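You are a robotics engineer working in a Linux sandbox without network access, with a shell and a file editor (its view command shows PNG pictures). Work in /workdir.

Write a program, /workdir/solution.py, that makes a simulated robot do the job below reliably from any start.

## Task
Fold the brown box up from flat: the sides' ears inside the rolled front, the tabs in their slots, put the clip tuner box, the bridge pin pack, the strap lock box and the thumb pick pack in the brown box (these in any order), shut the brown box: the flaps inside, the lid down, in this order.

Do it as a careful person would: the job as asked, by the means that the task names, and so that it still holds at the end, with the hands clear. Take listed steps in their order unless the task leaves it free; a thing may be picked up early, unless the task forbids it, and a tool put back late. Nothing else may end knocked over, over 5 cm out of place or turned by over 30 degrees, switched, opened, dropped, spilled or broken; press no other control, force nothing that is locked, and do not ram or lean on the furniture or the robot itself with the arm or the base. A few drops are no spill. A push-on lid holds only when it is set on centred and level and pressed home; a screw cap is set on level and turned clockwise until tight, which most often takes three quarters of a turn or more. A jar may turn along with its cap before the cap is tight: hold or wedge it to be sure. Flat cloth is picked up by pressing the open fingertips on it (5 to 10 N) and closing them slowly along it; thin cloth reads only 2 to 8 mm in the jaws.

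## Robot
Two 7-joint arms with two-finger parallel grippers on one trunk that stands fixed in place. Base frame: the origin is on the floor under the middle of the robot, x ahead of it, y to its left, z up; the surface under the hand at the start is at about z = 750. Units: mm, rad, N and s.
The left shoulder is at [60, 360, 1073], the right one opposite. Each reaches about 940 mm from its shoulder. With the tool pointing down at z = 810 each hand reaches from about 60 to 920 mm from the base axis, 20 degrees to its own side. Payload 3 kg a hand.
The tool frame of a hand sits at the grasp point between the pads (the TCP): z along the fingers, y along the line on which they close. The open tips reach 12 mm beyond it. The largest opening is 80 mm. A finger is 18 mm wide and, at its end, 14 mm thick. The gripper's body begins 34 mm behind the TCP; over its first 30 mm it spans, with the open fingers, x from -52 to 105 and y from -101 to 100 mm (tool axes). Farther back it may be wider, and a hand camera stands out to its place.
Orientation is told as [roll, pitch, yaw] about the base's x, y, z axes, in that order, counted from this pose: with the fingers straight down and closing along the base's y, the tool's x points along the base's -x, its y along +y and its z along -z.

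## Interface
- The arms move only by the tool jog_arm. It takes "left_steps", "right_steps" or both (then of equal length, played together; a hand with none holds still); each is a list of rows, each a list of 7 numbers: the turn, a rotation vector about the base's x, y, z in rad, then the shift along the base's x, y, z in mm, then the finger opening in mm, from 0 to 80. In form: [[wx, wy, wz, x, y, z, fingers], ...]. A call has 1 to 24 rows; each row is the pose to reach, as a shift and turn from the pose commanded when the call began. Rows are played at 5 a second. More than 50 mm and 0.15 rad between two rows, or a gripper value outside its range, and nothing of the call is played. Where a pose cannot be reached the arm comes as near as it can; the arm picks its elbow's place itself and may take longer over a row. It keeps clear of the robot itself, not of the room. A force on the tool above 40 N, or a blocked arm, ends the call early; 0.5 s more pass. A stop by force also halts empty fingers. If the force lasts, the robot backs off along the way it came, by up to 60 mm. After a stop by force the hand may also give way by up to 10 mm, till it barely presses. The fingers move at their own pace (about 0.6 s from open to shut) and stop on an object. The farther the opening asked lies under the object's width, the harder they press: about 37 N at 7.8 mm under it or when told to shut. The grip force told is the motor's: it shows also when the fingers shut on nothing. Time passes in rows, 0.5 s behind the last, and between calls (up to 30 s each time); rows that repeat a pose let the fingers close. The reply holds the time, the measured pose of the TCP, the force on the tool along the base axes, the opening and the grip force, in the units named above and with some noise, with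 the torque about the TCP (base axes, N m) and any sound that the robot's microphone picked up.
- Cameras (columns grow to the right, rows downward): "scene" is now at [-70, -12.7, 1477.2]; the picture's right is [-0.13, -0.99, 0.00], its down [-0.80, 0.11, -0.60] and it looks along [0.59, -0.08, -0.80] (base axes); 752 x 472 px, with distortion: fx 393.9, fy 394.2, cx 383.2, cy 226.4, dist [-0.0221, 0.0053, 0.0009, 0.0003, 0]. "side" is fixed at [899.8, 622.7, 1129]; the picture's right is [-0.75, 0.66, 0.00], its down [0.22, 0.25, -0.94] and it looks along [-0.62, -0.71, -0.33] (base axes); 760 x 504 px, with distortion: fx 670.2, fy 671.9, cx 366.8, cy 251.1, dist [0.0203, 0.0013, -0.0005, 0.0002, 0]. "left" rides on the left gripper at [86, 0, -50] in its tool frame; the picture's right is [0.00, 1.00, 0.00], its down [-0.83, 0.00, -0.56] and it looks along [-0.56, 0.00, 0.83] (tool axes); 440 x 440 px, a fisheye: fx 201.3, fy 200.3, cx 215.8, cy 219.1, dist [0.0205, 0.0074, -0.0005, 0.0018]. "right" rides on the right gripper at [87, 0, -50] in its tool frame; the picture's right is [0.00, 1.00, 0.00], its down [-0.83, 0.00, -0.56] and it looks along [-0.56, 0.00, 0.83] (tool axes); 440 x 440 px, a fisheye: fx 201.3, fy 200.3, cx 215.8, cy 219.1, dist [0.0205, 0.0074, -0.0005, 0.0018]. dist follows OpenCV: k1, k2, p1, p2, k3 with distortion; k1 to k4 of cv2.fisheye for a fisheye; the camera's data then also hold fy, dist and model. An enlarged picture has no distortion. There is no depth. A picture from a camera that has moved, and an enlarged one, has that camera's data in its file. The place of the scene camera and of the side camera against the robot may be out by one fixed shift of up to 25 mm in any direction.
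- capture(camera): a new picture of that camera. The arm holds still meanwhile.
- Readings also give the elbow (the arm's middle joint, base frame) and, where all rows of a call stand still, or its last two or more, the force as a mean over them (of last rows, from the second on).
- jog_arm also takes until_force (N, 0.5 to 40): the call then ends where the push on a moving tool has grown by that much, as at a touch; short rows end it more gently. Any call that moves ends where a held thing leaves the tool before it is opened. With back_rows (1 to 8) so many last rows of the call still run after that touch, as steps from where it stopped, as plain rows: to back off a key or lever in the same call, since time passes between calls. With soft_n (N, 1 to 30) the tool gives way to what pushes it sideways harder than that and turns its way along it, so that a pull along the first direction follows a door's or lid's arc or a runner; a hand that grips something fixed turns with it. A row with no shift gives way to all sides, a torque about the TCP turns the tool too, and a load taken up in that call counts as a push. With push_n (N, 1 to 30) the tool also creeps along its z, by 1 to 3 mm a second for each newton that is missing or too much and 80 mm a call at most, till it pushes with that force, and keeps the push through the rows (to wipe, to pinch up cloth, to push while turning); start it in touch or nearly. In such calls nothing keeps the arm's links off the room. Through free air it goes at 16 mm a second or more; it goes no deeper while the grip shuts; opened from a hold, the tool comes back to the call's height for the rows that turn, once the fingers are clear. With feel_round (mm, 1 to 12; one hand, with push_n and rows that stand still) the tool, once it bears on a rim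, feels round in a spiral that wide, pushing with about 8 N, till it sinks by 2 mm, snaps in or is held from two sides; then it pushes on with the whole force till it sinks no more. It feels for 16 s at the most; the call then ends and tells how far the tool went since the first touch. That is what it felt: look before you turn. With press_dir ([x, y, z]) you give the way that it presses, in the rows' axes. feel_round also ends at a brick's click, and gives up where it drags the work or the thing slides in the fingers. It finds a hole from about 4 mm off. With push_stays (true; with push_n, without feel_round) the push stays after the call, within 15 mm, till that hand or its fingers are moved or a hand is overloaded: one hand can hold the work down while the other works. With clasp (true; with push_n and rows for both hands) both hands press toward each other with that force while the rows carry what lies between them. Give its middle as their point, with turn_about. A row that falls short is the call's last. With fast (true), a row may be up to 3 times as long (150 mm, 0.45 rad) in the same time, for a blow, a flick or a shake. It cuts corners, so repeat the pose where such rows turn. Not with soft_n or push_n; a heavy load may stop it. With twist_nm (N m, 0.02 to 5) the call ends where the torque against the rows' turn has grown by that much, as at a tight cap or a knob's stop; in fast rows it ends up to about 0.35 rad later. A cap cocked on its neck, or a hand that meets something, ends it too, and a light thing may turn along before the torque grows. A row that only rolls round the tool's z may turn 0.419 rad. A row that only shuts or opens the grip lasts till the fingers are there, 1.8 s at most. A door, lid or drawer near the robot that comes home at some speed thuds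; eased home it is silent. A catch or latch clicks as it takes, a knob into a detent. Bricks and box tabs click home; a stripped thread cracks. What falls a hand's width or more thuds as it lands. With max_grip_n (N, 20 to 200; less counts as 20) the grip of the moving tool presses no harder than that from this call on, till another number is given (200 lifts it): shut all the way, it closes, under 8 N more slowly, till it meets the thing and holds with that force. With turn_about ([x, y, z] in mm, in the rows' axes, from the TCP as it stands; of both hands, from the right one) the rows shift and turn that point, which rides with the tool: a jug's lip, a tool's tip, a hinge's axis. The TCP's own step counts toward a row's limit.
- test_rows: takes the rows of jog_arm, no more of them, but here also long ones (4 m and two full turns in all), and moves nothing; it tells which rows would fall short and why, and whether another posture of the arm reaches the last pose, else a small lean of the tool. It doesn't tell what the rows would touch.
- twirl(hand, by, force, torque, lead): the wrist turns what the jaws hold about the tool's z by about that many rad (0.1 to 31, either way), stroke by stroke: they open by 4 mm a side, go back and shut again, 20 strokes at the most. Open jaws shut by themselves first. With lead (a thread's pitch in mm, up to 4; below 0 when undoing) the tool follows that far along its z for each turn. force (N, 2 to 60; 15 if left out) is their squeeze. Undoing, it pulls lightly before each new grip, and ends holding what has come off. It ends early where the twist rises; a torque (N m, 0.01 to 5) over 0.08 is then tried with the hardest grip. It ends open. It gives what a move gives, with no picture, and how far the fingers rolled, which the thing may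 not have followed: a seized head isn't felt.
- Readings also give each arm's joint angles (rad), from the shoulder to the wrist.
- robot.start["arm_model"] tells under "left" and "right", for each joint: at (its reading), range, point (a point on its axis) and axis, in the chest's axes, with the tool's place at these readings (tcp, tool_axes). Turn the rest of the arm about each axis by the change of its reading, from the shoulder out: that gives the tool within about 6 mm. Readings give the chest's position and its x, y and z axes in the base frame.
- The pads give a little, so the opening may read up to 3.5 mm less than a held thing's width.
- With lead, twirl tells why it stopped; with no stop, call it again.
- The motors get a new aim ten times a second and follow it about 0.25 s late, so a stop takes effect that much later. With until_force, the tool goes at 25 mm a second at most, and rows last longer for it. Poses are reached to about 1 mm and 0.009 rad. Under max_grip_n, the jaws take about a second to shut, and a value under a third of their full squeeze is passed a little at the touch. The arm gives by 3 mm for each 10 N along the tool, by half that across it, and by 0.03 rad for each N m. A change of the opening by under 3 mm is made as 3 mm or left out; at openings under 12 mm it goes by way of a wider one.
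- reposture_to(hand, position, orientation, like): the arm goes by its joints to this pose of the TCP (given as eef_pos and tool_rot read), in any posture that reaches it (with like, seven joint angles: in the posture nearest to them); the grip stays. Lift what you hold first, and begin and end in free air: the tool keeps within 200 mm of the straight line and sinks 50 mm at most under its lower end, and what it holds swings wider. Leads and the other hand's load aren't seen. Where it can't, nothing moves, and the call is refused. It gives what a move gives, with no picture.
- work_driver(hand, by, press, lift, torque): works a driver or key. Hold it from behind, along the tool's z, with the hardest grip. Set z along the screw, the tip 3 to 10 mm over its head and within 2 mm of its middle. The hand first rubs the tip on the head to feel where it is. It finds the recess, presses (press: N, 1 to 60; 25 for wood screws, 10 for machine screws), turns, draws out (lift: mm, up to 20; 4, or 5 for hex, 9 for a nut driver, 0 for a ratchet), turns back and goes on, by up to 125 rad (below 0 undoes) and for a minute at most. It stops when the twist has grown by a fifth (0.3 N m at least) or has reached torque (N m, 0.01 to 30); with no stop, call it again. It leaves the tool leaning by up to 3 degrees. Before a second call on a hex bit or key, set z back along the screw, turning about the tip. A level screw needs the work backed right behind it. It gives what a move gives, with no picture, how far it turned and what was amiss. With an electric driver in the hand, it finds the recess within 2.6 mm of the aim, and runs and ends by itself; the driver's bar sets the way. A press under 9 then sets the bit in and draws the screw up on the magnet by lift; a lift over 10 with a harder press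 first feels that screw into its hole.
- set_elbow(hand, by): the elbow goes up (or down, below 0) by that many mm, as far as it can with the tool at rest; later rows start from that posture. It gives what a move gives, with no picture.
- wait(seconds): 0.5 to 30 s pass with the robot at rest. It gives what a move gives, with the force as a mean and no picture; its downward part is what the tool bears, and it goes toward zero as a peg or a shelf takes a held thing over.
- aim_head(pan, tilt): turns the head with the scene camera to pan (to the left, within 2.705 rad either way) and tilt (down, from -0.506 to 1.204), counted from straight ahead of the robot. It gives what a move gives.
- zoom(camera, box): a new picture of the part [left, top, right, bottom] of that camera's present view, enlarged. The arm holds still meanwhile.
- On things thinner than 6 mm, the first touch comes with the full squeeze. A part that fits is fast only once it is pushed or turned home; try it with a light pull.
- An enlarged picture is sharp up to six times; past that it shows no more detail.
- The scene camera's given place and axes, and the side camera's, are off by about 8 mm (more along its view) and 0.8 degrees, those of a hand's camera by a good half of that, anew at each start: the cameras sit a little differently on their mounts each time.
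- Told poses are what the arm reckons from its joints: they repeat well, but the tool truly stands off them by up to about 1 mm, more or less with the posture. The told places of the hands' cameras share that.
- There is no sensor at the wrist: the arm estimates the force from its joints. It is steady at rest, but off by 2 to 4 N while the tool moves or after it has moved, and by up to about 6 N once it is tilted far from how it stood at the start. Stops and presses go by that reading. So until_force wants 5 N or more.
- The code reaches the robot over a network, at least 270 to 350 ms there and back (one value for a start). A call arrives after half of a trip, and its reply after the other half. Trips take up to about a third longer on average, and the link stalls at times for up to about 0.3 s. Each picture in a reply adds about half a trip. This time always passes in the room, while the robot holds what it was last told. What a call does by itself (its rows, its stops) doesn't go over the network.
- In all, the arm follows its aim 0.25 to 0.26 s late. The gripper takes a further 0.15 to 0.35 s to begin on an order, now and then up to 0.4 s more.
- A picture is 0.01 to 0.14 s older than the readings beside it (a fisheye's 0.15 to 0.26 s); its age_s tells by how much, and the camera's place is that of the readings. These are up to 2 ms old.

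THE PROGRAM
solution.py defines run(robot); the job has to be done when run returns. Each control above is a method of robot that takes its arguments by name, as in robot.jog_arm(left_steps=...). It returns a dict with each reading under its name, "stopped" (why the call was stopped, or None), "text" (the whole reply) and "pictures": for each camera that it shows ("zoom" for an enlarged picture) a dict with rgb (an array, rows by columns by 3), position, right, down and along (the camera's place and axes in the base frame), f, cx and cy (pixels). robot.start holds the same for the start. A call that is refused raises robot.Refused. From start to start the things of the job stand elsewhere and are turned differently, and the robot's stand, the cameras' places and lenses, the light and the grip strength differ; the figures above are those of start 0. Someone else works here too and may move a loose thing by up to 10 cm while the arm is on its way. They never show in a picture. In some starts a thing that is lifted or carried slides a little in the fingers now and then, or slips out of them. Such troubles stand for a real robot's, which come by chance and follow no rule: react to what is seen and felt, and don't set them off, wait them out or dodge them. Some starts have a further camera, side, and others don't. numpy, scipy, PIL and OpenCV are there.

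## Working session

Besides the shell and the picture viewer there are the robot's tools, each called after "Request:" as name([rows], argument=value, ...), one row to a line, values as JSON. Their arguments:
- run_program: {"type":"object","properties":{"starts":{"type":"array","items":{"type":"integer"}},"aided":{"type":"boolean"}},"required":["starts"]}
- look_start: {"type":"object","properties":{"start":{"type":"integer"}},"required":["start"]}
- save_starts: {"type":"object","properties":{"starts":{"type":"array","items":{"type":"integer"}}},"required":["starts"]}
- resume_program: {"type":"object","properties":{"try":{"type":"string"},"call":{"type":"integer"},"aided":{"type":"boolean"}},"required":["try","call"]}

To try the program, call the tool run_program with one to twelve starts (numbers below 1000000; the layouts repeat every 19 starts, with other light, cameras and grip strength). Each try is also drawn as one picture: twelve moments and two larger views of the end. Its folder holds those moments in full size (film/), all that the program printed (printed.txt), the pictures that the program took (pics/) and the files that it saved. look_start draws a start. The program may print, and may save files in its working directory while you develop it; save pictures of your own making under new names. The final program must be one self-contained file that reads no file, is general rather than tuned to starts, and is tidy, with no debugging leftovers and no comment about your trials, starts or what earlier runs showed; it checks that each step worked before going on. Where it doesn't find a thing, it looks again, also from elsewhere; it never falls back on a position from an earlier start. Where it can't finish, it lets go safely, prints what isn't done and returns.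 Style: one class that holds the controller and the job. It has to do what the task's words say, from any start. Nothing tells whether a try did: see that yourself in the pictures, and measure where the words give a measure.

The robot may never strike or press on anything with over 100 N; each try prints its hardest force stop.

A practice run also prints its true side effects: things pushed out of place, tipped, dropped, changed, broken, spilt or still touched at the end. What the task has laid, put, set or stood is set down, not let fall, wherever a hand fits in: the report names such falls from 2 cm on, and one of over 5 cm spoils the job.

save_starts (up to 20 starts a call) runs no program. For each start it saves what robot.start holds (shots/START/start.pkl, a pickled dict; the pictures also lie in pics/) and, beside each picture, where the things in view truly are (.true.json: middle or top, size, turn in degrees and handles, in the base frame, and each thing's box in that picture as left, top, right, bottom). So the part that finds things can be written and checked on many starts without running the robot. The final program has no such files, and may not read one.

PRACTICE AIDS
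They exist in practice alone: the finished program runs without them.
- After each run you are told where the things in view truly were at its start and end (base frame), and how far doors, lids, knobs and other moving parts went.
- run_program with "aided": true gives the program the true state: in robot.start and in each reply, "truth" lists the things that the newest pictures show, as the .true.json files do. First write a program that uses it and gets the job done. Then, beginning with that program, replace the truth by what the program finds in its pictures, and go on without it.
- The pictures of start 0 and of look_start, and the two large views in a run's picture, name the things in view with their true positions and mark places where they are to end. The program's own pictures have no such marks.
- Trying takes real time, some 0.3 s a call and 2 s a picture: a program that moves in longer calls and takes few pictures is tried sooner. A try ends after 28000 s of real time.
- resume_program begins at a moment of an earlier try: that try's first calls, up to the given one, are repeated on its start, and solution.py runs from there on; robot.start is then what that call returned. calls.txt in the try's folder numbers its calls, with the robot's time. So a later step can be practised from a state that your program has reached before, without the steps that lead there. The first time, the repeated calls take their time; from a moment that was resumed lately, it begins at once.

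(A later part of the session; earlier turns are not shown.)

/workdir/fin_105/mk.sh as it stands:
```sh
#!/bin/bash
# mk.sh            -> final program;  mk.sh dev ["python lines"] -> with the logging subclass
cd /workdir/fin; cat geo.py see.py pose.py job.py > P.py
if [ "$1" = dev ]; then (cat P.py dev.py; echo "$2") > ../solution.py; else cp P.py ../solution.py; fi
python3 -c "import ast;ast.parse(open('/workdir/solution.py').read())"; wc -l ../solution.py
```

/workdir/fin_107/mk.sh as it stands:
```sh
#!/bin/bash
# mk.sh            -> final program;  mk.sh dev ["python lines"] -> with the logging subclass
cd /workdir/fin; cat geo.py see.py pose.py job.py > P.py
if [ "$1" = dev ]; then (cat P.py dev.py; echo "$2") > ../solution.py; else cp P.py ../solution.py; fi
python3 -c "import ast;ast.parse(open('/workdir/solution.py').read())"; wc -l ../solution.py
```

```bash
cd /workdir/fin && sed -n 284,620p job.py
```

```text
        self.achieve('fold the ' + ' and '.join(expected), folded, cleared_step, expected)

    def run(self):
        jobs = [('folding the box up', self.fold_up), ('packing the goods', self.pack), ('shutting the box', self.shut)]
        try:
            while jobs:
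                jobs[0][1]()
                jobs.pop(0)
        except (RuntimeError, self.robot.Refused) as trouble:
            print(f'Not done: {", ".join(name for name, _ in jobs)} ({trouble}).')
            if self.box:
                with suppress(RuntimeError, self.robot.Refused):
                    self.let_go()
                    self.go_home()

    def fold_up(self):
        """Creases each panel far enough to stay, rolls the front over the ears and latches it."""
        self.survey()
        self.achieve("bring the blank to the bench's edge", self.overhangs, self.push_to_edge, attempts=6)
        self.crease(self.hook_near_side, {'near side': 44})
        self.achieve('push the blank back', lambda: place_in(self.box, self.work)[0] < 10, self.push_back)
        self.work = frame_at(self.work, 0, place_in(self.work, self.box)[1])
        self.crease(partial(self.tilt, 1, SIDE_X, 30, 80, 14, 50, 60), {'far side': 16}, .45)
        self.crease(partial(self.fold, 1, 'side', 55, 0, 95), {'far side': 50})
        self.crease(self.fold_wings, {'near wing': 91, 'far wing': 91}, .92)
        self.swing_elbow(out=self.abreast() != HANDS)
        self.crease(partial(self.fold_pair, 'side', 15, 40, 158), {'near side': 82, 'far side': 82}, .8)
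        self.swing_elbow(out=False)
        self.crease(partial(self.fold_ears, -1), {'near front ear': 84, 'far front ear': 84}, .4, True)
        self.crease(self.tilt_over_front, {'front': 18}, .45)
        self.achieve('roll the front in', lambda: self.clicks, self.roll_front, SPRUNG, 4)
        self.crease(partial(self.fold_ears, 1), {'near back ear': 85, 'far back ear': 85}, .4, True)
        self.crease(self.fold_flap, {'flap': 62})

    def pack(self):
        for _ in range(8):
            for name in GOODS:
                if name not in self.goods:
                    self.find(name)
            loose = [name for name in GOODS if not self.packed(name)]
            if not loose:
                return
            name = min(loose, key=lambda name: self.awkwardness(name, self.grip_for(name)))
            self.achieve(f'pack the {name}', partial(self.packed, name), partial(self.put_in, name), attempts=8)
        raise RuntimeError('the goods do not stay in the box')

    def shut(self):
        self.swing_elbow(out=True)
        self.achieve('raise the lid', lambda: self.lid_angle() > 12, self.raise_lid, {'back': 30})
        self.achieve('swing the lid over', lambda: self.lid_angle() > 150, self.close_lid, SHUT)
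        self.achieve('press the lid down', self.lid_is_down, self.press_lid)

    # ------------------------------------------------------------ placing the blank

    def overhangs(self):
        (x, _, yaw), (least, most) = place_in(self.edge, self.box), hooking_range(self.edge)
        return least < x < most and abs(yaw) < 2.5 and not self.shift(9)

    def shift(self, slack=0):
        """How far the blank is to be pushed lengthwise now.

        It is drawn out from under things first; else it goes toward its place, but not by a trifle, off the bench
        or deeper into it.
        """
        shift = place_in(slide_plan(self.box, self.edge)[0][-1], self.work)[1]
        before, after = (place_in(self.edge, frame_at(self.box, 0, y))[0] for y in (0, shift))
        trifle = -np.interp(self.work['x'], (380, 440), (12, 33)) - slack < shift < 33 + slack
        shift *= not trifle and 60 < after < before + abs(shift) / 7
        room = min(room_behind(self.box, self.overlying), default=1e3)
        return min(shift, room - 25) if -120 < room < 0 else shift * (shift < room)

    def crowding(self, frames, pose):
        """A cost for what has been seen or felt where the fingertips of a pose would stand on the bench."""
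        patches = [fingertips(frame, pose, 5) for frame in frames]
        bare = min([self.free(patch) for patch in patches if to_frame(self.edge, patch)[:, 0].min() > 10], default=1)
        spots = [frame_at(frame, *pose[0][:2]) for frame in frames]
        return (5000 * max(0, .96 - bare) + 1000 * any(meets(self.overlying, spot, 50, 34) for spot in spots)
                + 2000 * sum(meets([bump], spots[0], 12, 12) for bump in self.bumps))

    def end_contact(self, shift):
        """The fingers for a lengthwise shift, moved a little aside if their place is crowded."""
        return min((partial(behind_blank, shift, x) for x in (0, -7, 7)),
                   key=lambda fingers: self.crowding([self.box], fingers(8, 0)))

    def contacts(self):
        """The contacts for the slide to the edge that have free room, lie within easy reach and far apart."""
        def cost(hand, contact):
            pose = beside_blank(hand, contact, 8, 0)
            reaches = [reach_to(hand, frame, *(pose[0] - 210 * pose[1][:, 2])[:2]) for frame in frames]
            return (np.interp(min(reaches) - NEAREST[hand], (-300, -35, 20), (5000, 170, 0)) + max(0, max(reaches) - 740)
                    + np.interp(abs(contact[1]), (0, 70, 340), (160, 27, 0)) + self.crowding(frames, pose))

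        frames, choices = slide_plan(self.box, self.edge)
        return min(choices, key=lambda choice: sum(cost(*item) for item in choice.items()))

    def way(self):
        """Points of the bench that the blank or the fingers have yet to pass over."""
        frames, fingers = [self.box], []
        if self.box.get('near side', 0) < 25:
            shift = self.shift()
            frames = [frame_at(self.box, 0, y) for y in arc(0, shift, 30)]
            frames += slide_plan(frames[-1], self.edge)[0]
            if shift:
                fingers = [fingertips(self.box, self.end_contact(shift)(8, 0))]
            else:
                fingers = [fingertips(frame, beside_blank(*item, 8, 0)) for item in self.contacts().items() for frame in frames]
        back = 0 if 'far side' in self.box else place_in(frames[-1], self.work)[0]
        return np.vstack([swept(frames + with_room(frames[-1]) + with_room(frame_at(frames[-1], back, 0))), *fingers])

    def skim(self, fingers):
        """Lowers fingertips beside the blank and feels for the bench; gives the heights to ask for that just clear it."""
        def poses(*heights):
            return {hand: [finger(z) for z in heights] for hand, finger in fingers.items()}

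        try:
            self.travel({hand: [roomy(hand, self.box, finger(60)), finger(50)] for hand, finger in fingers.items()})
            for _ in range(2):
                self.move(poses(6), 5, until_force=8)
                if not self.reading['stopped']:
                    break
            else:
                raise RuntimeError(self.reading['stopped'])
            feeling = [hand for hand in fingers if to_frame(self.edge, self.aims[hand][0])[0] > 30]
            self.move({hand: [finger(z) for z in arc(4.5, -3.5 if hand in feeling else 1.5, 1)]
                       for hand, finger in fingers.items()})
            for hand in fingers:
                if self.height(hand) > (1.8 if hand in feeling else 3):
                    raise RuntimeError(f'the {hand} hand came down on something')
                if hand in feeling:
                    self.touching(hand, 0)
        except RuntimeError as trouble:
            self.bumps += [to_base(self.box, finger(0)[0]) for hand, finger in fingers.items() if hand in str(trouble)]
            raise
        self.move(poses(4, 1.5, 1.5))
        return {hand: 2.3 - self.height(hand) for hand in fingers}

    def push_to_edge(self):
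        self.clear_way()
        if self.shift():
            self.push_along(self.shift())
        else:
            self.push_sideways()

    def push_sideways(self):
        """Slides and turns the blank with two fingertips far apart on its outline."""
        def finger(hand, gap, z):
            return beside_blank(hand, contacts[hand], gap, z)

        frames, contacts = slide_plan(self.box, self.edge)[0], self.contacts()
        self.swing_elbow(out=contacts[LEFT][0] < 0)
        self.posture = dict(POSTURE)
        z = self.skim({hand: partial(finger, hand, 8) for hand in HANDS})
        self.move({hand: [finger(hand, 8, z[hand])] for hand in HANDS})
        paths = {hand: [in_base(frame, finger(hand, 0, z[hand])) for frame in frames] for hand in HANDS}
        count = 1 + int(max(np.linalg.norm(path[1][0] - path[2][0]) for path in paths.values()) / 10)
        self.play({hand: self.rows(hand, path[:1], 6, 1) + [
            (a[0] + (b[0] - a[0]) * k, b[1], 0) for a, b in zip(path, path[1:]) for k in np.arange(1, count + 1) / count]
            for hand, path in paths.items()})
        self.box.update(frames[-1])
        self.move({hand: [finger(hand, 6, z[hand] + 3), finger(hand, 6, 40)] for hand in HANDS}, 30)

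    def push_along(self, shift):
        """Slides the blank lengthwise with two fingertips on its end."""
        hand, fingers = RIGHT if shift > 0 else LEFT, self.end_contact(shift)
        z = self.skim({hand: partial(fingers, 8)})[hand]
        self.move({hand: [fingers(8, z), fingers(-abs(shift), z), fingers(6 - abs(shift), z + 3)]}, 10)
        self.box.update(frame_at(self.box, 0, shift))

    def push_back(self):
        """Pushes the blank away from the edge by its raised near side, turning it square as far as the ear lets it."""
        self.clear_way()
        side = partial(against, (-SIDE_X, 70, HALF), NEAR, self.box['near side'], SIDE_D, 5, 80, 14)
        shift, _, turn = place_in(self.box, self.work)
        hand = max(HANDS, key=lambda hand: reach_to(hand, self.box, -120, 70))
        self.travel({hand: [waypoint(hand, self.box, side(-12)), shifted(side(-12), z=50)]})
        self.move({hand: [side(-12)]}, 25)
        self.box.update(frame_at(self.box, shift, 0, turn - 1.8))
        self.move({hand: [side(0), shifted(side(0), -26)]}, 12)

    # ------------------------------------------------------------ folding

    def pin_down(self, hand, pin, others):
        """Pins board to the bench with about 20 N while the other hand moves; pin gives the pose for a height."""
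        self.move({hand: [pin(z) for z in (15, 7, 4, -1, -4.4, -4.4)], **others}, 25)
        if self.touching(hand, 3.3) > .8:
            self.move({hand: [pin(-4.4)]})

    def hook_near_side(self):
        """Folds the overhanging near side up from below while the left hand pins the floor."""
        def hook(angle, bite=3.5):
            return against((-SIDE_X, y, HALF), NEAR, angle, SIDE_D, 25, 0, bite=bite, floor=-50)

        y = np.clip(-40 - self.box['y'], -40, 60)
        pin = partial(tips, 10, min(y + 30, 50), FAR, 16, 80)
        self.enter({LEFT: pin(45), RIGHT: shifted(hook(0, -11), z=60)})
        self.pin_down(LEFT, pin, {RIGHT: [shifted(hook(0, -11), z=z) for z in (30, 12, 8)] + [hook(0, -5)]})
        self.move({RIGHT: [hook(0, -2), hook(0, 1)] + [hook(angle) for angle in (4, *arc(13, 88), 88)]}, 28)
        self.move({RIGHT: [hook(angle, 0) for angle in (75, 60, 45)] + [hook(38, -14)]})

    def tilt(self, g, hinge_x, pin_y, opening, lean, top, y):
        """Starts a crease: pins a far (g = 1) or near panel and tilts the blank up by its other side."""
        def hook(angle, bite=2, give=10):
            c, s = cos_sin(angle)
            hinge = g * (hinge_x - (SIDE_X + hinge_x) * c), y, HALF + (SIDE_X + hinge_x) * s
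            return against(hinge, out, side + angle + give, SIDE_D, 25 + .35 * angle, 0, 40, bite, 5, g < 0)

        out, side = (NEAR, self.box['near side']) if g > 0 else (FAR, self.box['far side'])
        pin = partial(tips, g * (hinge_x + 13), pin_y, 180 - out, lean, opening)
        other, hand = self.abreast() if hinge_x == SIDE_X else HANDS
        while y > -30 and reach_to(hand, self.box, -g * 216, y) > 780:
            y, top = y - 5, top + .4
        self.enter({other: pin(70), hand: shifted(hook(0, -24, 0), z=60)})
        self.ease_elbows(1170)
        self.pin_down(other, pin, {hand: [shifted(hook(0, -21, 0), z=13), hook(0, -10, 0)]})
        self.move({hand: [hook(0, 0, 6), hook(0, 3, 22), hook(3, 3, 18)]
                   + [hook(angle) for angle in (*arc(8, top, 8), top)]}, 30, slack=35)
        self.move({hand: [hook(angle, 0, 3) for angle in arc(top - 10, 15, 10)] + [hook(10, -15, 0), shifted(hook(0, -21, 0), z=6)]}, 45)
        self.move({other: [pin(17)]}, 6)

    def fold(self, g, kind, y, opening, top, from_home=True):
        """Folds the far (g = 1) or near side or wing to an angle while the other hand pins the blank."""
        def hook(angle, bite=3.5):
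            lean = np.interp(angle, (16, 30, 70, 125), (7, 8, 14, 20) if g > 0 else (13, 18, 18, 21))
            return against((g * hinge_x, y + stagger, HALF), out, angle, depth, lean, opening,
                           np.interp(angle, (100, 150), (12, 7)), bite, 1.5)

        hand, other = self.abreast()[::g]
        out, name = (FAR, 'far ' + kind) if g > 0 else (NEAR, 'near ' + kind)
        hinge_x, depth, spread, clear = (SIDE_X, SIDE_D, 80, 70) if kind == 'side' else (WING_X, WING_D, 60, 62)
        stagger, hold = (23 if hand == LEFT else -23, 6) if top > 120 else (0, 1)
        pin_x = -12 * g if g > 0 or self.box['far ' + kind] > 65 else 22 if kind == 'side' else 26
        pin = partial(tips, pin_x, y - stagger, 180 - out, 17 + g, spread)
        first, rest, gap = self.box[name], .52 * top - 4, 7.5 if g > 0 else 11
        hover = {hand: shifted(hook(first, -gap), z=clear - 7), other: pin(clear)}
        if from_home:
            self.enter(hover)
        else:
            self.travel({key: [pose] for key, pose in hover.items()})
        self.pin_down(other, pin, {hand: [shifted(hook(first, -gap), z=10), hook(first, 1.5 - gap)]})
        self.move({hand: [hook(first, -3), hook(first, 1)] + [hook(angle) for angle in arc(first + 6, top)]
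                   + [hook(top)] * hold}, 28)
        self.move({hand: [hook(angle, 0) for angle in arc(top - 14, rest, 17)] + [hook(rest - 4, -12)]})
        free = hook(rest - 4, -14)
        self.move({hand: [shifted(free, z=max(10, clear + 14 - free[0][2]))], other: [pin(clear)]})
        if kind == 'side' and top > 120:
            self.box.update({ear: -28 for ear, panel in PANELS.items() if panel[0] == name})

    def fold_pair(self, kind, y, opening, top):
        """Overfolds both sides or both wings, so that they spring back to upright."""
        todo = [g for g, name in ((-1, 'near '), (1, 'far ')) if self.box[name + kind] < top / 2]
        for g in todo:
            self.fold(g, kind, y, opening, top, g == todo[0])

    def fold_wings(self):
        """Starts the creases of the wings that are low, further if they have been started before, and overfolds them."""
        near_y = np.interp(reach_to(LEFT, self.box, -77, 225), (300, 330), (205, 225))
        for g, name, pin_y, top, y in ((1, 'far wing', 240, 60, 72), (-1, 'near wing', near_y, 58, 62)):
            angle = self.box.get(name, 0)
            if angle < 25:
                self.crease(partial(self.tilt, g, WING_X, pin_y, 60, 5, top + 5 * (angle > 5), y), {name: 18}, .45, True)
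        self.fold_pair('wing', 240, 20, 169)

    def fold_ears(self, f):
        """Overfolds the front (f = -1) or back ears inward while the other hand holds the box."""
        def finger(g, angle, up=0, gap=0):
            c, s = cos_sin(angle)
            x, y = (vec(g * SIDE_X, f * EAR_Y) + 42 * vec(-g * s, f * c)
                    + (HALF + gap + 15.3 * abs(c) + 8.5 * abs(s)) * vec(g * c, f * s))
            return tips(x, y, out, lean, 0, z + up)

        hand, out, lean, z, top = (RIGHT, FRONT, 14, 18, 160) if f < 0 else (LEFT, BACK, 22, 23, 178)
        pin = partial(tips, 0, 120, FAR, 0, 80)
        if f < 0:
            self.travel({RIGHT: [finger(1, -45, 70, 8)], LEFT: [pin(120), pin(62)]})
            self.pin_down(LEFT, pin, {RIGHT: [finger(1, -45, 20, 8), finger(1, -45, 0, 8)]})
        else:
            self.square_up(0)
            self.travel({LEFT: [finger(1, -45, 45, 8)]})
        for g in (1, -1):
            self.move({hand: [finger(g, -45, 45, 8)] * (g < 0) + [finger(g, -45, 0, 8)]
                       + [finger(g, angle) for angle in [*arc(-45, top, 20)] + [top] * 5 + [*arc(top - 25, 90, 25)]]
                       + [finger(g, 80, 10, 3), finger(g, 80, 45, 3)]}, 32)
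        if f > 0:
            self.release(RIGHT, 30)

    def grip(self, hand, pose, opening, others):
        """Takes hold of a wall from above, while the other hand travels."""
        self.travel({hand: [opened(shifted(pose, z=50), opening)], **others})
        self.move({hand: [opened(pose, opening)]}, 25)
        self.move({hand: [pose] * 2})
        if not 1.2 < self.width(hand) < 14:
            raise RuntimeError('the wall is not between the fingers')

    def square_up(self, deeper):
        """Takes the box by its rolled front and slides it to its place, or that much deeper into the bench."""
        self.grip(RIGHT, FRONT_GRIP, 34, {})
        self.box.update(frame_at(self.work, deeper, 0))
        self.move({RIGHT: [FRONT_GRIP]}, 15)

    def release(self, hand, opening):
        free = opened(self.aim(hand), opening)
        self.move({hand: [free, free, shifted(free, z=50)]})

    def tilt_over_front(self):
        """Starts the front's crease: pins the front and tilts the blank up by a wing."""
        def lifted(angle):
            return hinged(hinged(wing, BACK_Y, min(1, angle / 20)), FRONT_Y, angle)

        wing, pin = (vec(WING_X, 270, 27), facing(BACK, 24), 0), partial(tips, 0, -122, FRONT, 20, 40)
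        self.grip(LEFT, wing, 30, {RIGHT: [pin(60)]})
        self.pin_down(RIGHT, pin, {})
        self.move({LEFT: [lifted(angle) for angle in [3, *arc(8, 49, 6)] + [49] * 12 + [*arc(43, 17, 6)]]}, 48)
        self.move({RIGHT: [pin(z) for z in (3, 30, 70)], LEFT: [lifted(angle) for angle in (17, 17, 12, 7, 2, 0)]})
        self.release(LEFT, 30)

    def roll_front(self):
        """Folds the front up over the ears, rolls it inward and presses its tabs into their slots."""
        def outer(angle, bite=4):
            return against((0, FRONT_Y, HALF), FRONT, angle, 105.3, np.interp(angle, (50, 90), (25, 20)), 0, bite=bite)

        def upper(angle, bite=3):
            return against((0, -88.5, 51.3), FRONT, angle, 52, 20, 0, 13, bite)

        def astride(y, z, lean):
            return at((0, y, z), tool(0, lean, FRONT), (0, -22, 12), 44)

        side, first = (vec(69.5, 45, 37), facing(BACK, 20), 0), self.box['front']
        if self.box.get('top', 0) < 25:
            self.grip(LEFT, side, 44, {RIGHT: [shifted(outer(first, -14), z=30)]})
            self.move({RIGHT: [outer(first, bite) for bite in (-14, -3, 1)] + [outer(angle) for angle in arc(first + 5, 92, 9)]
                       + [upper(110), upper(125)] + [fingertip(FRONT, -65, z, 10) for z in [72, 62, 55] + [50.5] * 6]}, 28)
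            self.move({RIGHT: [fingertip(FRONT, -65, 65, 10), upper(130, 0), upper(115, 0), outer(85, 0), outer(70, 0),
                               outer(60, -10), shifted(outer(60, -10), y=-25, z=20)]})
            self.travel({RIGHT: [astride(-195, 95, 20)]})
        else:
            self.grip(LEFT, side, 44, {RIGHT: [astride(-195, 95, 20)]})
        self.move({RIGHT: [astride(*pose) for pose in ((-195, 50, 25), (-150, 55, 25), (-115, 48, 25), (-102, 41, 25),
```

```bash
cd /workdir/fin && cat geo.py pose.py; cat dev.py | head -150
```

```text
"""Folds a mailer box up from flat, packs four small goods into it and shuts it.

Box frame: origin under the middle of the box's floor, +y toward the lid, +x away from
the robot ("far"), z up from the bench.  Lengths are in mm, angles in degrees.
A pose is (position of the TCP, tool axes, finger opening).
"""
from contextlib import suppress
from functools import partial
from itertools import product

import cv2
import numpy as np
from scipy.spatial.transform import Rotation

LEFT, RIGHT = HANDS = ('left', 'right')
FAR, BACK, NEAR, FRONT = 0, 90, 180, -90        # bearings in the box frame
DOWN = np.diag([-1., 1., -1.])                  # tool axes with the fingers straight down
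UP = np.array([0., 0., 1.])

# The blank: hinge lines, panel depths and half the thickness of the board.
SIDE_X, WING_X, EAR_Y = 68.6, 64.5, 88.2
FRONT_Y, TOP_Y, INNER_Y, BACK_Y, LID_Y, FLAP_Y = -91.7, -141.6, -148.5, 91.7, 141.6, 314.5
SIDE_D, WING_D, HALF = 49.4, 40.5, 1.4

BENCH_Z = 750
SHOULDER = {LEFT: (60, 360), RIGHT: (60, -360)}
NEAREST = {LEFT: 345, RIGHT: 320}                  # how near to its shoulder an upright hand can work
# Joint angles with both elbows swung to the left, so that the wrists can lean every way.
POSTURE = {LEFT: [-1.82, 1.05, 1.79, 2.63, -1.12, 1.22, -.77], RIGHT: [-1, -.8, 1.36, 2.58, .96, 1.04, -1.9]}
ELBOW_OUT = [1.9, -.9, -1.5, 2.45, -1, 1.07, -.6]  # the right arm, swung away from the lid and the left arm
CARRY_Z = {LEFT: 90, RIGHT: 61}                    # the left hand carries over the lid's raised flap

# Where a hand's shut fingertips can stand against the far outline of the flat blank.
CONTACTS = {LEFT: ((71.3, 336), (120.7, 280), (120.7, 235), (120.7, 192), (131.8, 120)),
            RIGHT: ((80.8, -162), (131.8, -115), (133.3, -70), (133.3, -30), (133.3, 10))}

# name: (length, width, height), colour against white, size along y in the box, place in the box
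GOODS = {
    'clip tuner box': ((62, 45, 18), (-.24, -.31), 45, (-22.5, -31.5)),
    'bridge pin pack': ((55, 36, 16), (0, .02), 55, (35.5, -26.5)),
    'thumb pick pack': ((50, 40, 17), (-.22, .12), 50, (-33, 36.5)),
    'strap lock box': ((56, 42, 18), (.48, .02), 42, (25, 42)),
}

# Colours as log ratios (red/green, green/blue), and how far each camera may sit off its told place.
WOOD, GLARE_FROM_WOOD, CARD_FROM_WOOD, WHITE_FROM_CARD = (.46, .31), (-.15, -.17), (-.28, -.02), (-.15, -.26)
CAMERA_ERROR = {'scene': np.array([16, 16, 18, .8, .8, .8]),
                LEFT: np.array([4, 4, 7, .5, .5, .5]), RIGHT: np.array([4, 4, 7, .5, .5, .5])}


def mirrored(half):
    return half + [(-x, y) for x, y in half[::-1]]


# name: (parent, point on the hinge, hinge axis, outline when flat)
PANELS = {
    'floor': (None, (0, 0), (1, 0), mirrored([(SIDE_X, FRONT_Y), (SIDE_X, BACK_Y)])),
    'front': ('floor', (0, FRONT_Y), (-1, 0), mirrored([(69, TOP_Y), (69, FRONT_Y)])),
    'top': ('front', (0, TOP_Y), (-1, 0), mirrored([(67, INNER_Y), (67, TOP_Y)])),
    'inner': ('top', (0, INNER_Y), (-1, 0), mirrored(
        [(20, -197), (22, -200.5), (53, -200.5), (55, -197), (63, -197), (66, INNER_Y)])),
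    'back': ('floor', (0, BACK_Y), (1, 0), mirrored([(68, BACK_Y), (68, LID_Y)])),
    'lid': ('back', (0, LID_Y), (1, 0), mirrored([(WING_X, LID_Y), (WING_X, FLAP_Y)])),
    'flap': ('lid', (0, FLAP_Y), (1, 0), mirrored([(59, FLAP_Y), (47.5, 356)])),
}
for name, g in (('far', 1), ('near', -1)):
    PANELS[name + ' side'] = ('floor', (g * SIDE_X, 0), (0, -g), [
        (g * x, y) for x, y in ((SIDE_X, -88), (118, -88), (118, 88), (SIDE_X, 88))])
    PANELS[name + ' wing'] = ('lid', (g * WING_X, 0), (0, -g), [
        (g * x, y) for x, y in ((WING_X, 147.6), (73, 149.6), (82, 155.6), (89.6, 164.2), (98, 178),
                                (105.4, 193.6), (105.4, 291.2), (WING_X, 307.8))])
    for end, f, tip in ((' front ear', -1, 149), (' back ear', 1, 145.5)):
        PANELS[name + end] = (name + ' side', (0, f * EAR_Y), (f, 0), [
            (g * x, f * y) for x, y in ((71.5, EAR_Y), (116.5, EAR_Y), (116.5, tip - 20),
                                        (106.5, tip), (71.5, tip))])

ROLLED = dict.fromkeys(('front', 'top', 'inner', 'near side', 'far side', 'near front ear', 'far front ear'), 90)
SPRUNG = {'front': 52, 'top': 52, 'inner': 64}   # the rolled front while it is not latched
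SHUT = {'back': 90, 'lid': 91, 'flap': 89}


def vec(*values):
    return np.array(values, float)


def cos_sin(angle):
    return np.cos(np.radians(angle)), np.sin(np.radians(angle))


def rot(rotvec):
    return cv2.Rodrigues(np.asarray(rotvec, float))[0]


def rotvec(matrix):
    return Rotation.from_matrix(matrix).as_rotvec()


def rx(angle):
    return rot((np.radians(angle), 0, 0))


def ry(angle):
    return rot((0, np.radians(angle), 0))


def rz(angle):
    return rot((0, 0, np.radians(angle)))


# ---------------------------------------------------------------- poses of a hand

def tool(yaw=0, lean=0, toward=0):
    """Tool axes: fingers down and turned by yaw, the hand's body then leaned toward a bearing."""
    return rz(toward) @ ry(lean) @ rz(yaw - toward) @ DOWN


def facing(out, lean):
    """Tool axes with the camera and the lean toward a bearing, and the fingers spread across it."""
    return tool(out + 180, lean, out)


def yaw_and_lean(hand, axes):
    """Tool axes as a yaw within the wrist's range and a lean as a rotation vector."""
    axis = np.cross(-UP, axes[:, 2])
    lean = axis * np.arctan2(np.linalg.norm(axis), -axes[2, 2]) / (np.linalg.norm(axis) + 1e-12)
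    upright, lowest = rot(-lean) @ axes @ DOWN, -115 if hand == RIGHT else -255
    return (np.degrees(np.arctan2(upright[1, 0], upright[0, 0])) - lowest) % 360 + lowest, lean


def at(point, axes, spot, opening):
    """The pose that puts a spot of the tool at a point."""
    return vec(*point) - axes @ spot, axes, opening


def tips(x, y, out, lean, opening, z):
    """The pose with the fingertips over a point and their lowest edge at height z."""
    return at((x, y, z + 7 * abs(cos_sin(lean)[1])), facing(out, lean), (0, 0, 12), opening)


def against(hinge, out, angle, depth, lean, opening, overlap=14, bite=3.5, floor=2.5, flip=False):
    """The pose with the fingers' sides on the outer face of a panel that rises at an angle.

    The tips reach past the panel's edge by overlap, press in by bite and stay above floor.
    With flip, the camera is on the panel's side of the hand.
    """
    outward, (c, s), (cl, sl) = vec(*cos_sin(out), 0), cos_sin(angle), cos_sin(lean)
    along, normal = c * outward + s * UP, s * outward - c * UP
    finger, across = sl * outward + cl * UP, cl * outward - sl * UP
    if angle < 90 - lean:
        point = hinge + depth * along + HALF * normal - overlap * finger - bite * outward / cl
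    else:
        point = hinge + (depth - overlap) * along + (HALF - bite + max(0, -15 * across @ normal)) * normal
    point = point + finger * max(0, floor - (point + 16 * across)[2]) / cl
    return at(point, tool(out if flip else out + 180, lean, out), (8.8 if flip else -8.8, 0, 12), opening)


def shifted(pose, x=0, y=0, z=0):
    return pose[0] + (x, y, z), *pose[1:]


def opened(pose, opening):
    return *pose[:2], opening


def hinged(pose, y, angle, z=HALF):
    """The pose turned about a hinge that runs along x."""
    return (0, y, z) + rx(angle) @ (pose[0] - (0, y, z)), rx(angle) @ pose[1], pose[2]


def in_base(frame, pose):
    return to_base(frame, pose[0]), rz(frame['yaw']) @ pose[1], pose[2]


def in_frame(frame, pose):
    return to_frame(frame, pose[0]), rz(-frame['yaw']) @ pose[1], pose[2]


def arc(first, last, step=13):
    return np.linspace(first, last, int(np.ceil(abs(last - first) / step)) + 1)


FRONT_GRIP = vec(0, -88.3, 32), tool(), 0
SIDE_GRIP = vec(69.5, -60, 40), facing(FRONT, 30), 0


def roomy(hand, frame, pose, reach=340):
    """The pose, moved away from the robot if the arm would be cramped there."""
    x, y, _ = to_frame(frame, (*SHOULDER[hand], 0)) - pose[0]
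    return shifted(pose, max(0, x + np.sqrt(max(0, reach ** 2 - y ** 2))))


def home(hand, frame):
    """The pose from which a hand looks at the box from its own end."""
    if hand == RIGHT:
        return roomy(hand, frame, tips(40, -190, FRONT, 0, 80, 180))
    return roomy(hand, frame, tips(40, 390 - 2 * max(0, reach_to(hand, frame, 40, 390) - 730), BACK, 0, 80, 180))


def waypoint(hand, frame, pose):
    """An upright pose between a hand's home and a pose, clear of the other hand's way."""
    (x, y, z), axes, opening = pose
    if hand == RIGHT:
        x, y = .6 * vec(x, y) + .4 * home(hand, frame)[0][:2]
    else:
        x, y = x + 25 * np.sign(x), min(y + 170, home(hand, frame)[0][1])
    return roomy(hand, frame, (vec(x, y, max(z, 120) + 20), tool(yaw_and_lean(hand, axes)[0]), opening))


def on_flap(pose, flap, lid, pull=0):
    """A pose on the flat flap, carried along as the flap folds and as the lid rises and is pulled outward."""
    return hinged(shifted(hinged(pose, FLAP_Y, flap), y=pull), BACK_Y, lid)


def flap_grip(opening=0, back=0):
    return vec(0, FLAP_Y + 27 + back, HALF), rx(-90) @ tool(), opening


def on_lid(angle, distance, out=0):
    """A point of the lid, at a distance from its hinge, when it has swung up by an angle."""
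    wall, along = vec(0, *cos_sin(min(90, .68 * angle))), vec(0, *cos_sin(angle))
    return (0, BACK_Y, HALF) + (LID_Y - BACK_Y) * wall + distance * along + out * vec(0, along[2], -along[1])


def on_top(angle, lean, distance=71, astride=True):
    """The pose with one fingertip on the back of the lid and the other one behind it, or with both together."""
    point = on_lid(angle, distance, HALF + max(0, 15.3 * cos_sin(180 - angle - lean)[1]))
    return at(point, tool(0, lean, BACK), (0, -40, 12), 80) if astride else at(point, facing(BACK, lean), (8.8, 0, 12), 0)


def fingertip(out, y, z, lean):
    """The pose with the shut fingers coming from the front or the back, their leading edge at a point."""
    return at((0, y, z), facing(out, lean), (-8.8, 0, 12), 0)


# ---------------------------------------------------------------- room on the bench

def frame_at(frame, x, y, yaw=0):
    x, y, _ = to_base(frame, (x, y, 0))
    return {'x': x, 'y': y, 'yaw': frame['yaw'] + yaw}


def place_in(frame, other):
    """Where one frame lies in another: x, y and yaw."""
    return *to_frame(frame, (other['x'], other['y'], 0))[:2], other['yaw'] - frame['yaw']


def distance(frame, other):
    return np.hypot(frame['x'] - other['x'], frame['y'] - other['y'])


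def reach_to(hand, frame, x=0, y=0):
    return np.linalg.norm(to_base(frame, (x, y, 0))[:2] - SHOULDER[hand])


def swept(frames):
    """Points of the flat blank at each of its places."""
    points = np.vstack([*[points[::2, 0] for points in BORDERS.values()], np.linspace((0, -90, 0), (0, 310, 0), 12)])
    return np.concatenate([to_base(frame, points) for frame in frames])


def with_room(frame):
    """Places of the blank that together cover the room which the fingers need round it."""
    return [frame_at(frame, x, y) for x in (-25, 0, 25) for y in (-15, 15)]


def meets(points, frame, length, width):
    """Whether one of the points lies in a rectangle round a frame."""
    return np.any(np.all(np.abs(to_frame(frame, points)[:, :2]) < (length / 2, width / 2), 1))


def beside_blank(hand, contact, gap, z):
    """The pose with the fingertips a gap off their contact on the outline of the flat blank."""
    x, y = contact
    return tips(x + gap * np.sign(x), y, FRONT if hand == RIGHT else BACK, -12 * (hand == LEFT and x < 0), 0, z)


def behind_blank(shift, x, gap, z):
    """The pose with two fingertips on the end of the flat blank from which it is shifted lengthwise, x off their place."""
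    return tips(x, -209.3 - gap, FRONT, 0, 60, z) if shift > 0 else tips(x - 8, 364.8 + gap, BACK, 0, 44, z)


def fingertips(frame, pose, margin=0):
    """Points of the base frame that cover the fingertips of a pose and a margin round them."""
    place, axes, opening = pose
    ys = opening / 2 + arc(-margin, 16 + margin, 3)
    return to_base(frame, place + vec(*product(arc(-9 - margin, 9 + margin, 3), (*ys, *-ys), [12])) @ axes.T)


def hooking_range(edge):
    """How far from the bench's edge the box may lie for a finger to get under its near side, clear of the robot's stand."""
    return np.clip(307 - edge['x'], 80, 95), 102


def slide_plan(box, edge):
    """The blank's places as it is pushed sideways to the edge, and the pairs of contacts that can do it.

    Friction acts as if at y = 55 with a radius of gyration of 180.
    """
    def side(force):
        return 1 if force > -1100 else -1

    x, y, yaw = place_in(edge, frame_at(box, 0, 55))
    push, twist = (x + 1 - np.mean(hooking_range(edge))) / cos_sin(yaw / 2)[0], np.radians(yaw) * 180 ** 2
    dx, dy = push * vec(*cos_sin(yaw / 2))
    frames = [frame_at(frame_at(edge, x - k * dx, y - k * dy, (1 - k) * yaw), 0, -55) for k in np.linspace(0, 1, 6)]
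    return frames, [{LEFT: (left[0] * side((55 - right[1]) * push - twist), left[1]),
                     RIGHT: (right[0] * side((left[1] - 55) * push + twist), right[1])}
                    for left in CONTACTS[LEFT] for right in CONTACTS[RIGHT] if left[1] - right[1] > 145]


def work_place(box, edge):
    """The place near the blank's own at which both hands reach all of its panels."""
    def strain(frame):
        return sum(max(0, excess) ** 2 for excess in (
            reach_to(LEFT, frame, 40, 390) - 740, reach_to(RIGHT, frame, 0, 240) - 770, -110 - frame['y'],
            325 - reach_to(LEFT, frame, -77, 225), 297 - reach_to(RIGHT, frame, -115, -125),
            345 - reach_to(RIGHT, frame, 0, -195)))

    y = place_in(edge, slide_plan(box, edge)[0][-1])[1]
    x = np.clip(405 + min(to_frame(edge, (*SHOULDER[hand], 0))[0] for hand in HANDS), 100, 160)
    return frame_at(edge, x, y + min(range(-200, 201, 10), key=lambda k: strain(frame_at(edge, x, y + k)) + 2 * abs(k)))


def needed_lean(hand, place):
    """How far a hand has to lean away from its shoulder to reach a place on the bench."""
    return 4 * round(np.interp(reach_to(hand, place), (NEAREST[hand] - 85, NEAREST[hand], 755, 857), (28, 0, 0, -24)) / 4)


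def outward_yaw(hand, place):
    return np.degrees(np.arctan2(place['y'] - SHOULDER[hand][1], place['x'] - SHOULDER[hand][0]))


def grips_on(name, good, yaw, lean):
    """The two frames on one of the goods, the one nearer to a yaw first, in which the fingers close along y."""
    length, width, _ = GOODS[name][0]
    quarters = sorted(range(-6, 7), key=lambda k: abs(good['yaw'] + 90 * k - yaw))[:2]
    return [{**good, 'yaw': good['yaw'] + 90 * k, 'lean': lean, 'across': (width, length)[k % 2],
             'along': (length, width)[k % 2]} for k in quarters]


def over_good(grip, z, opening):
    """In a grip frame, the pose that holds one of the goods at height z."""
    return vec(0, 0, 19 + z), tool(0, grip['lean'], FAR), opening


def cramps(points, grip, length=24):
    """Whether one of the points lies where the fingers or the gripper's body go in a grip frame."""
    place, axes, _ = over_good(grip, 0, 0)
    x, y, z = ((to_frame(grip, points) - place) @ axes).T
    return meets(points, grip, length, grip['across'] + 52) or np.any((abs(x) < 45) & (abs(y) < 110) & (z < -37))


def good_outline(name, good):
    return to_base(good, border(good_corners(name, {'x': 0, 'y': 0, 'yaw': 0})[:, :2], 6)[:, 0])


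# ================================================================ development only
import glob, pickle, time, traceback, json
cv2.setNumThreads(1)
AB = lambda n: ''.join(w[0] if len(n.split()) > 1 else w[:2] for w in n.split())


def tname(n):
    n = n.replace('brown box ', '').replace('right ', 'far ').replace('left ', 'near ').replace('lid wing', 'wing')
    return {'front wall': 'front', 'wall top': 'top', 'inner wall': 'inner', 'back wall': 'back', 'lid flap': 'flap'}.get(n, n)


class Spy:
    def __init__(s, robot, job):
        s.r, s.job, s.start, s.Refused = robot, job, robot.start, robot.Refused

    def __getattr__(s, name):
        def call(**kw):
            try:
                r = getattr(s.r, name)(**kw)
            except s.Refused as e:
                s.job.log('  REFUSED', name, str(e)[:200]); raise
            s.job.saw(name, kw, r)
            return r
        return call


class Dev(BoxPacker):
    STOP = SRC = None; SHOTS = ()

    def PRE(s): s.look({})

    def __init__(s, robot):
        s.f = open('log.txt', 'w'); s.T = {}; s.fresh = set(); s.finished = []; s.hist = {}; s.now = 0; s.peak = {}; s.touches = []; s.looks = []; s.pics = []; s.scams = {}; s.n = 0
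        start = robot.start
        if 'left_eef_pos' not in start: start = robot.start = robot.wait(seconds=.5)
        super().__init__(Spy(robot, s))
        s.saw('start', {}, start)
        if start['time_s'] > .6:
            key = (start['time_s'], *start['left_eef_pos'], *start['right_eef_pos'])
            for f in sorted(glob.glob('/workdir/runs/*/state.pkl'))[::-1]:
                try: H = pickle.load(open(f, 'rb'))
                except Exception: continue
                k = [k for k in H if np.abs(np.subtract(k, key)).max() < .6]
                if k:
                    s.__dict__.update(H[k[-1]]); s.log('resumed', f[-28:], s.finished[-1:]); s.views = [s.view(h) for h in HANDS]; break
            else:
                H = pickle.load(open(f'/workdir/runs/{s.SRC}/state.pkl', 'rb')); aims = s.aims
                s.__dict__.update([v for k, v in H.items() if k[0] <= start['time_s']][-1]); s.aims = aims
                s.log('resumed loosely', s.finished[-1:]); s.PRE()
        s.skip = list(s.finished)

    def log(s, *a):
        print(*[np.round(x, 1) if isinstance(x, (np.ndarray, float)) else x for x in a], file=s.f, flush=True)

    def saw(s, name, kw, r):
        s.now = r.get('time_s', s.now)
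        for t in r.get('truth') or []:
            if r.get('pictures'): s.T[tname(t['name'])] = t; s.fresh.add(tname(t['name']))
        for c, p in (r.get('pictures') or {}).items():
            if c in HANDS: s.pics.append((c, {**p, 'rgb': cv2.imencode('.png', p['rgb'])[1]}))
            elif c != 'zoom': s.scams[c] = {**p, 'rgb': np.zeros(p['rgb'].shape[:2] + (0,))}
        for h in HANDS:
            if h + '_ft_force' in r: s.peak[h] = max(s.peak.get(h, 0), np.linalg.norm(r[h + '_ft_force']))
        if 'right_joint angles' in r: s.q2 = min(getattr(s, 'q2', 9), r['right_joint angles'][1])
        extra = [l[:170] for l in r['text'].split('\n') if 'out of reach' in l or l.startswith('heard')]
        if name == 'set_elbow': extra.append(f"elbow {kw['hand']} {kw['by']:.0f} -> {r[kw['hand'] + '_elbow']}")
        if r.get('stopped') and not ('until_force' in kw and 'limit' not in r['stopped']): extra.append(r['stopped'][:90])
        if extra:
            where = [f.name + ':' + str(f.lineno) for f in traceback.extract_stack() if f.name not in ('call', 'saw', 'play', 'move', 'travel', 'logged', 'ease_elbows')][-1]
            s.log('  !', s.now, where, *extra)
            if s.box and not extra[0].startswith('heard'): s.hands(r)

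    def hands(s, r=None):
        r = r or s.reading
        s.log('    ', *[f"{h[0]}{np.round(to_frame(s.box, r[h + '_eef_pos'])).astype(int)} w{r[h + '_width']} F{np.round(rz(-s.box['yaw']) @ r[h + '_ft_force']).astype(int)} q{np.round(r[h + '_joint angles'], 1)}" for h in HANDS])

    def shot(s, name, p=(0, 60, 50), half=300):
        c = 'side' if 'side' in s.scams else 'scene'; cam = s.scams[c]; P = to_base(s.box, p)
        u, v = project({**cam, 'axes': np.array([cam['right'], cam['down'], cam['along']]).T}, P)
        k = half * cam['f'] / np.linalg.norm(P - cam['position']); H, W = cam['rgb'].shape[:2]
        s.fresh = set()
        try: r = s.robot.zoom(camera=c, box=[int(max(0, u - k)), int(max(0, v - k * H / W)), int(min(W, u + k)), int(min(H, v + k * H / W))])
        except s.robot.Refused: return
        s.n += 1; cv2.imwrite(f'v_{s.n:02d}{name}.jpg', r['pictures']['zoom']['rgb'][:, :, ::-1])
        b = s.T.get('brown box')
        s.log('  shot', s.n, name, *[f"{AB(n)}={s.T[n]['now']:.0f}" for n in PANELS if n in s.fresh and 'now' in s.T[n]], b and np.round(to_frame(s.box, b['centre'])), b and b['yaw'] - round(s.box['yaw']))

    def move(s, *a, **k):
        super().move(*a, **k)
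        who = traceback.extract_stack()[-2].name
        if who in s.SHOTS: s.shot(who[:9]); s.hands()
        if who == 'fold_flap' and list(a[0]) == [LEFT] and s.width(LEFT) > 45 and len(a[0][LEFT]) == 1:
            p, axes, _ = s.aim(LEFT); s.shot('flap', p, 120); t = s.T.get('flap')
            s.log('  flap', 'flap' in s.fresh, t and (to_frame(s.box, t['centre']) - p) @ axes)

    def true_box(s):
        b = s.T.get('brown box')
        if not b or 'brown box' not in s.fresh: return None
        return {'x': b['centre'][0], 'y': b['centre'][1], 'yaw': b['yaw'], **{n: s.T[n]['now'] for n in PANELS if n in s.fresh and 'now' in s.T[n]}}

    def report(s, before, expected):
        t = s.true_box(); x, y, yaw = place_in(s.edge, s.box)
        o = [f'at({x:.0f},{s.box["y"]:.0f},{yaw:.1f})']
        if before: o.append('moved(%.0f,%.0f,%.1f)' % place_in(before, s.box))
        if t: o.append('err(%.1f,%.1f,%.1f)' % place_in(t, s.box))
        o += [f"{AB(n)}={s.box.get(n, 0):.0f}" + (f"/{t[n]:.0f}" if t and n in t else '') for n in PANELS if n in expected or t and n in t and abs(t[n] - s.box.get(n, 0)) > 9]
        s.log('  look', s.now, *o, f'q{LAST[0]:.2f}', 'F%.0f,%.0f' % (s.peak[LEFT], s.peak[RIGHT]), f'q2={s.q2:.2f}' * (s.q2 < -1.6), *s.touches); s.touches = []; s.q2 = 9; s.peak = {h: 0 for h in HANDS}

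    def look(s, expected):
        s.fresh = set(); before = dict(s.box)
        try: super().look(expected)
        finally:
            s.looks.append(dict(pics=s.pics[-len(s.views):], before=before, expected=expected, truth=s.true_box(), T=dict(s.T), errors=s.errors, card=s.card, box=dict(s.box))); s.pics = []
            pickle.dump(s.looks, open('looks.pkl', 'wb')); s.report(before, expected)

    def spot(s, name, views, around=None, reach=300):
        old = s.goods.get(name); ok = super().spot(name, views, around, reach); t = s.T.get(name); g = s.goods.get(name)
        e = t and g and (*place_in({'x': t['centre'][0], 'y': t['centre'][1], 'yaw': 0}, g)[:2], (g['yaw'] - t['yaw'] + 90) % 180 - 90)
        if around is not None or not ok and not old or ok and old and np.hypot(*place_in(old, g)[:2]) > 15 or e and name in s.fresh and np.hypot(*e[:2]) > 8:
            s.log('  spot', AB(name), ok, reach, f'{BEST[0]:.2f}', g and 'at(%.0f,%.0f,%.0f)' % place_in(s.box, g), e and 'err(%.1f,%.1f,%.1f)' % e, '' if name in s.fresh else 'stale')
        BEST[0] = 0
        return ok

    def carry(s, name, grip, target, floor=0):
        if not floor: s.log('  park', AB(name), 'from(%.0f,%.0f,%.0f)' % place_in(s.box, grip), 'to(%.0f,%.0f,%.0f)' % place_in(s.box, target), 'lean%.0f' % grip['lean'])
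        return super().carry(name, grip, target, floor)

    def skim(s, fingers):
        z = super().skim(fingers); s.log('  skim', *map(float, z.values())); return z

    def touching(s, hand, level):
        s.touches.append(f"{hand[0]}{level - s.height(hand) + s.rise[hand]:+.1f}/{s.reading[hand + '_ft_force'][2]:.0f}N"); return super().touching(hand, level)

    def push_sideways(s):
        s.log('  contacts', *s.contacts().values()); super().push_sideways()

    def survey(s):
        if s.work: return
        super().survey(); s.report(None, {})
        s.log('  edge', np.array(place_in({'x': 0, 'y': 0, 'yaw': s.edge['yaw']}, s.edge)[0]), float(s.edge['yaw']), 'work(%.0f,%.0f)' % (s.work['x'], s.work['y']), len(s.goods))
        s.mark('survey')

    def mark(s, what):
        s.finished.append(what); l = s.reading = s.robot.wait(seconds=.5)
        s.hist[(l['time_s'], *l['left_eef_pos'], *l['right_eef_pos'])] = pickle.loads(pickle.dumps({k: getattr(s, k) for k in ('aims', 'errors', 'box', 'edge', 'work', 'card', 'goods', 'clicks', 'rise', 'bumps', 'overlying', 'posture', 'finished', 'T', 'scams')}))
        pickle.dump(s.hist, open('state.pkl', 'wb')); s.log('MARK', l['time_s'], what)

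    def achieve(s, what, done, step, expected=None, attempts=3):
```

```bash
cd /workdir/fin && ./mk.sh dev "Dev.SHOTS=('roll_front',)" && sed -n 150,200p dev.py && cat show.py
```

```text
1749 ../solution.py
    def achieve(s, what, done, step, expected=None, attempts=3):
        key = what + ' ' + ','.join(map(str, (expected or {}).values()))
        if 'clear' in what: key = None
        if key in s.skip: s.skip.remove(key); return
        if 'roll' in what and s.clicks: return
        def logged():
            try: step()
            except RuntimeError as e:
                s.log('  TROUBLE', str(e)[:80]); s.hands(); s.shot('trouble'); raise
        super().achieve(what, done, logged, expected, attempts)
        if key: s.mark(key)
        if s.STOP and s.STOP in what: raise SystemExit


LAST, BEST, _fit, _good = [0], [0], fit_box, find_good
def fit_box(*a, **k):
    r = _fit(*a, **k); LAST[0] = r[2]; return r
def find_good(*a, **k):
    r = _good(*a, **k); BEST[0] = max(BEST[0], r[0]); return r


def run(robot):
    job = Dev(robot)
    try: job.run()
    except SystemExit: pass
    except Exception: job.log(traceback.format_exc())
    if job.box: job.shot('end')
    job.log('END', job.now, round(time.process_time()))

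"""show.py RUN [start ...] [-t N] [-p pattern]: logs of a batch; montage of shots in /tmp/v.png"""
import sys,glob,os,re,cv2,numpy as np
a=sys.argv[1:];opt={}
for k in('-t','-p','-g'):
    if k in a: i=a.index(k);opt[k]=a[i+1];del a[i:i+2]
run=a[0] if a and a[0]!='-' else sorted(glob.glob('/workdir/runs/*'))[-1].split('/')[-1][:3]
ds=sorted(glob.glob(f'/workdir/runs/{int(run):03d}_*'),key=lambda d:int(d.split('start')[-1]))
if a[1:]: ds=[d for d in ds if d.split('start')[-1] in a[1:]]
fs=[]
for d in ds:
    C={}
    if os.path.exists(d+'/calls.txt'): C={l.split()[1]:l.split()[0] for l in open(d+'/calls.txt') if ' wait' in l}
    L=open(d+'/log.txt').read().rstrip().split('\n') if os.path.exists(d+'/log.txt') else []
    o=[]
    for l in L:
        if l.startswith('MARK'):
            t=l.split()[1];m=f" #{C.get(t,'?')} "+' '.join(l.split()[2:])[:22].replace('fold the ','')
            if o and o[-1].startswith('  look'): o[-1]+=m;continue
            l='MARK'+m
        o.append(l)
    if '-g' in opt: o=[l for l in o if re.search(opt['-g'],l)]
    print('==',d.split('/')[-1]);print('\n'.join(l.replace('  look ',' ') for l in o[-int(opt.get('-t',999)):]))
    fs+=[f for f in sorted(glob.glob(d+'/v_*.jpg')) if re.search(opt.get('-p','.'),os.path.basename(f))]
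if fs:
    fs=fs[:20];n=len(fs);c=1 if n==1 else 2 if n<=4 else 3 if n<=9 else 4;w=min(700,1400//c);h=w*2//3;ims=[]
    for f in fs:
        im=cv2.imread(f);k=min(w/im.shape[1],h/im.shape[0]);im=cv2.resize(im,None,fx=k,fy=k,interpolation=cv2.INTER_AREA);o=np.zeros((h,w,3),np.uint8);o[:im.shape[0],:im.shape[1]]=im[:h,:w]
        cv2.putText(o,f.split('start')[-1][:-4].replace('/v_',' '),(5,18),0,.55,(0,255,255),2);ims.append(o)
    while len(ims)%c: ims.append(ims[0]*0)
    cv2.imwrite('/tmp/v.png',np.vstack([np.hstack(ims[i:i+c]) for i in range(0,len(ims),c)]))
```

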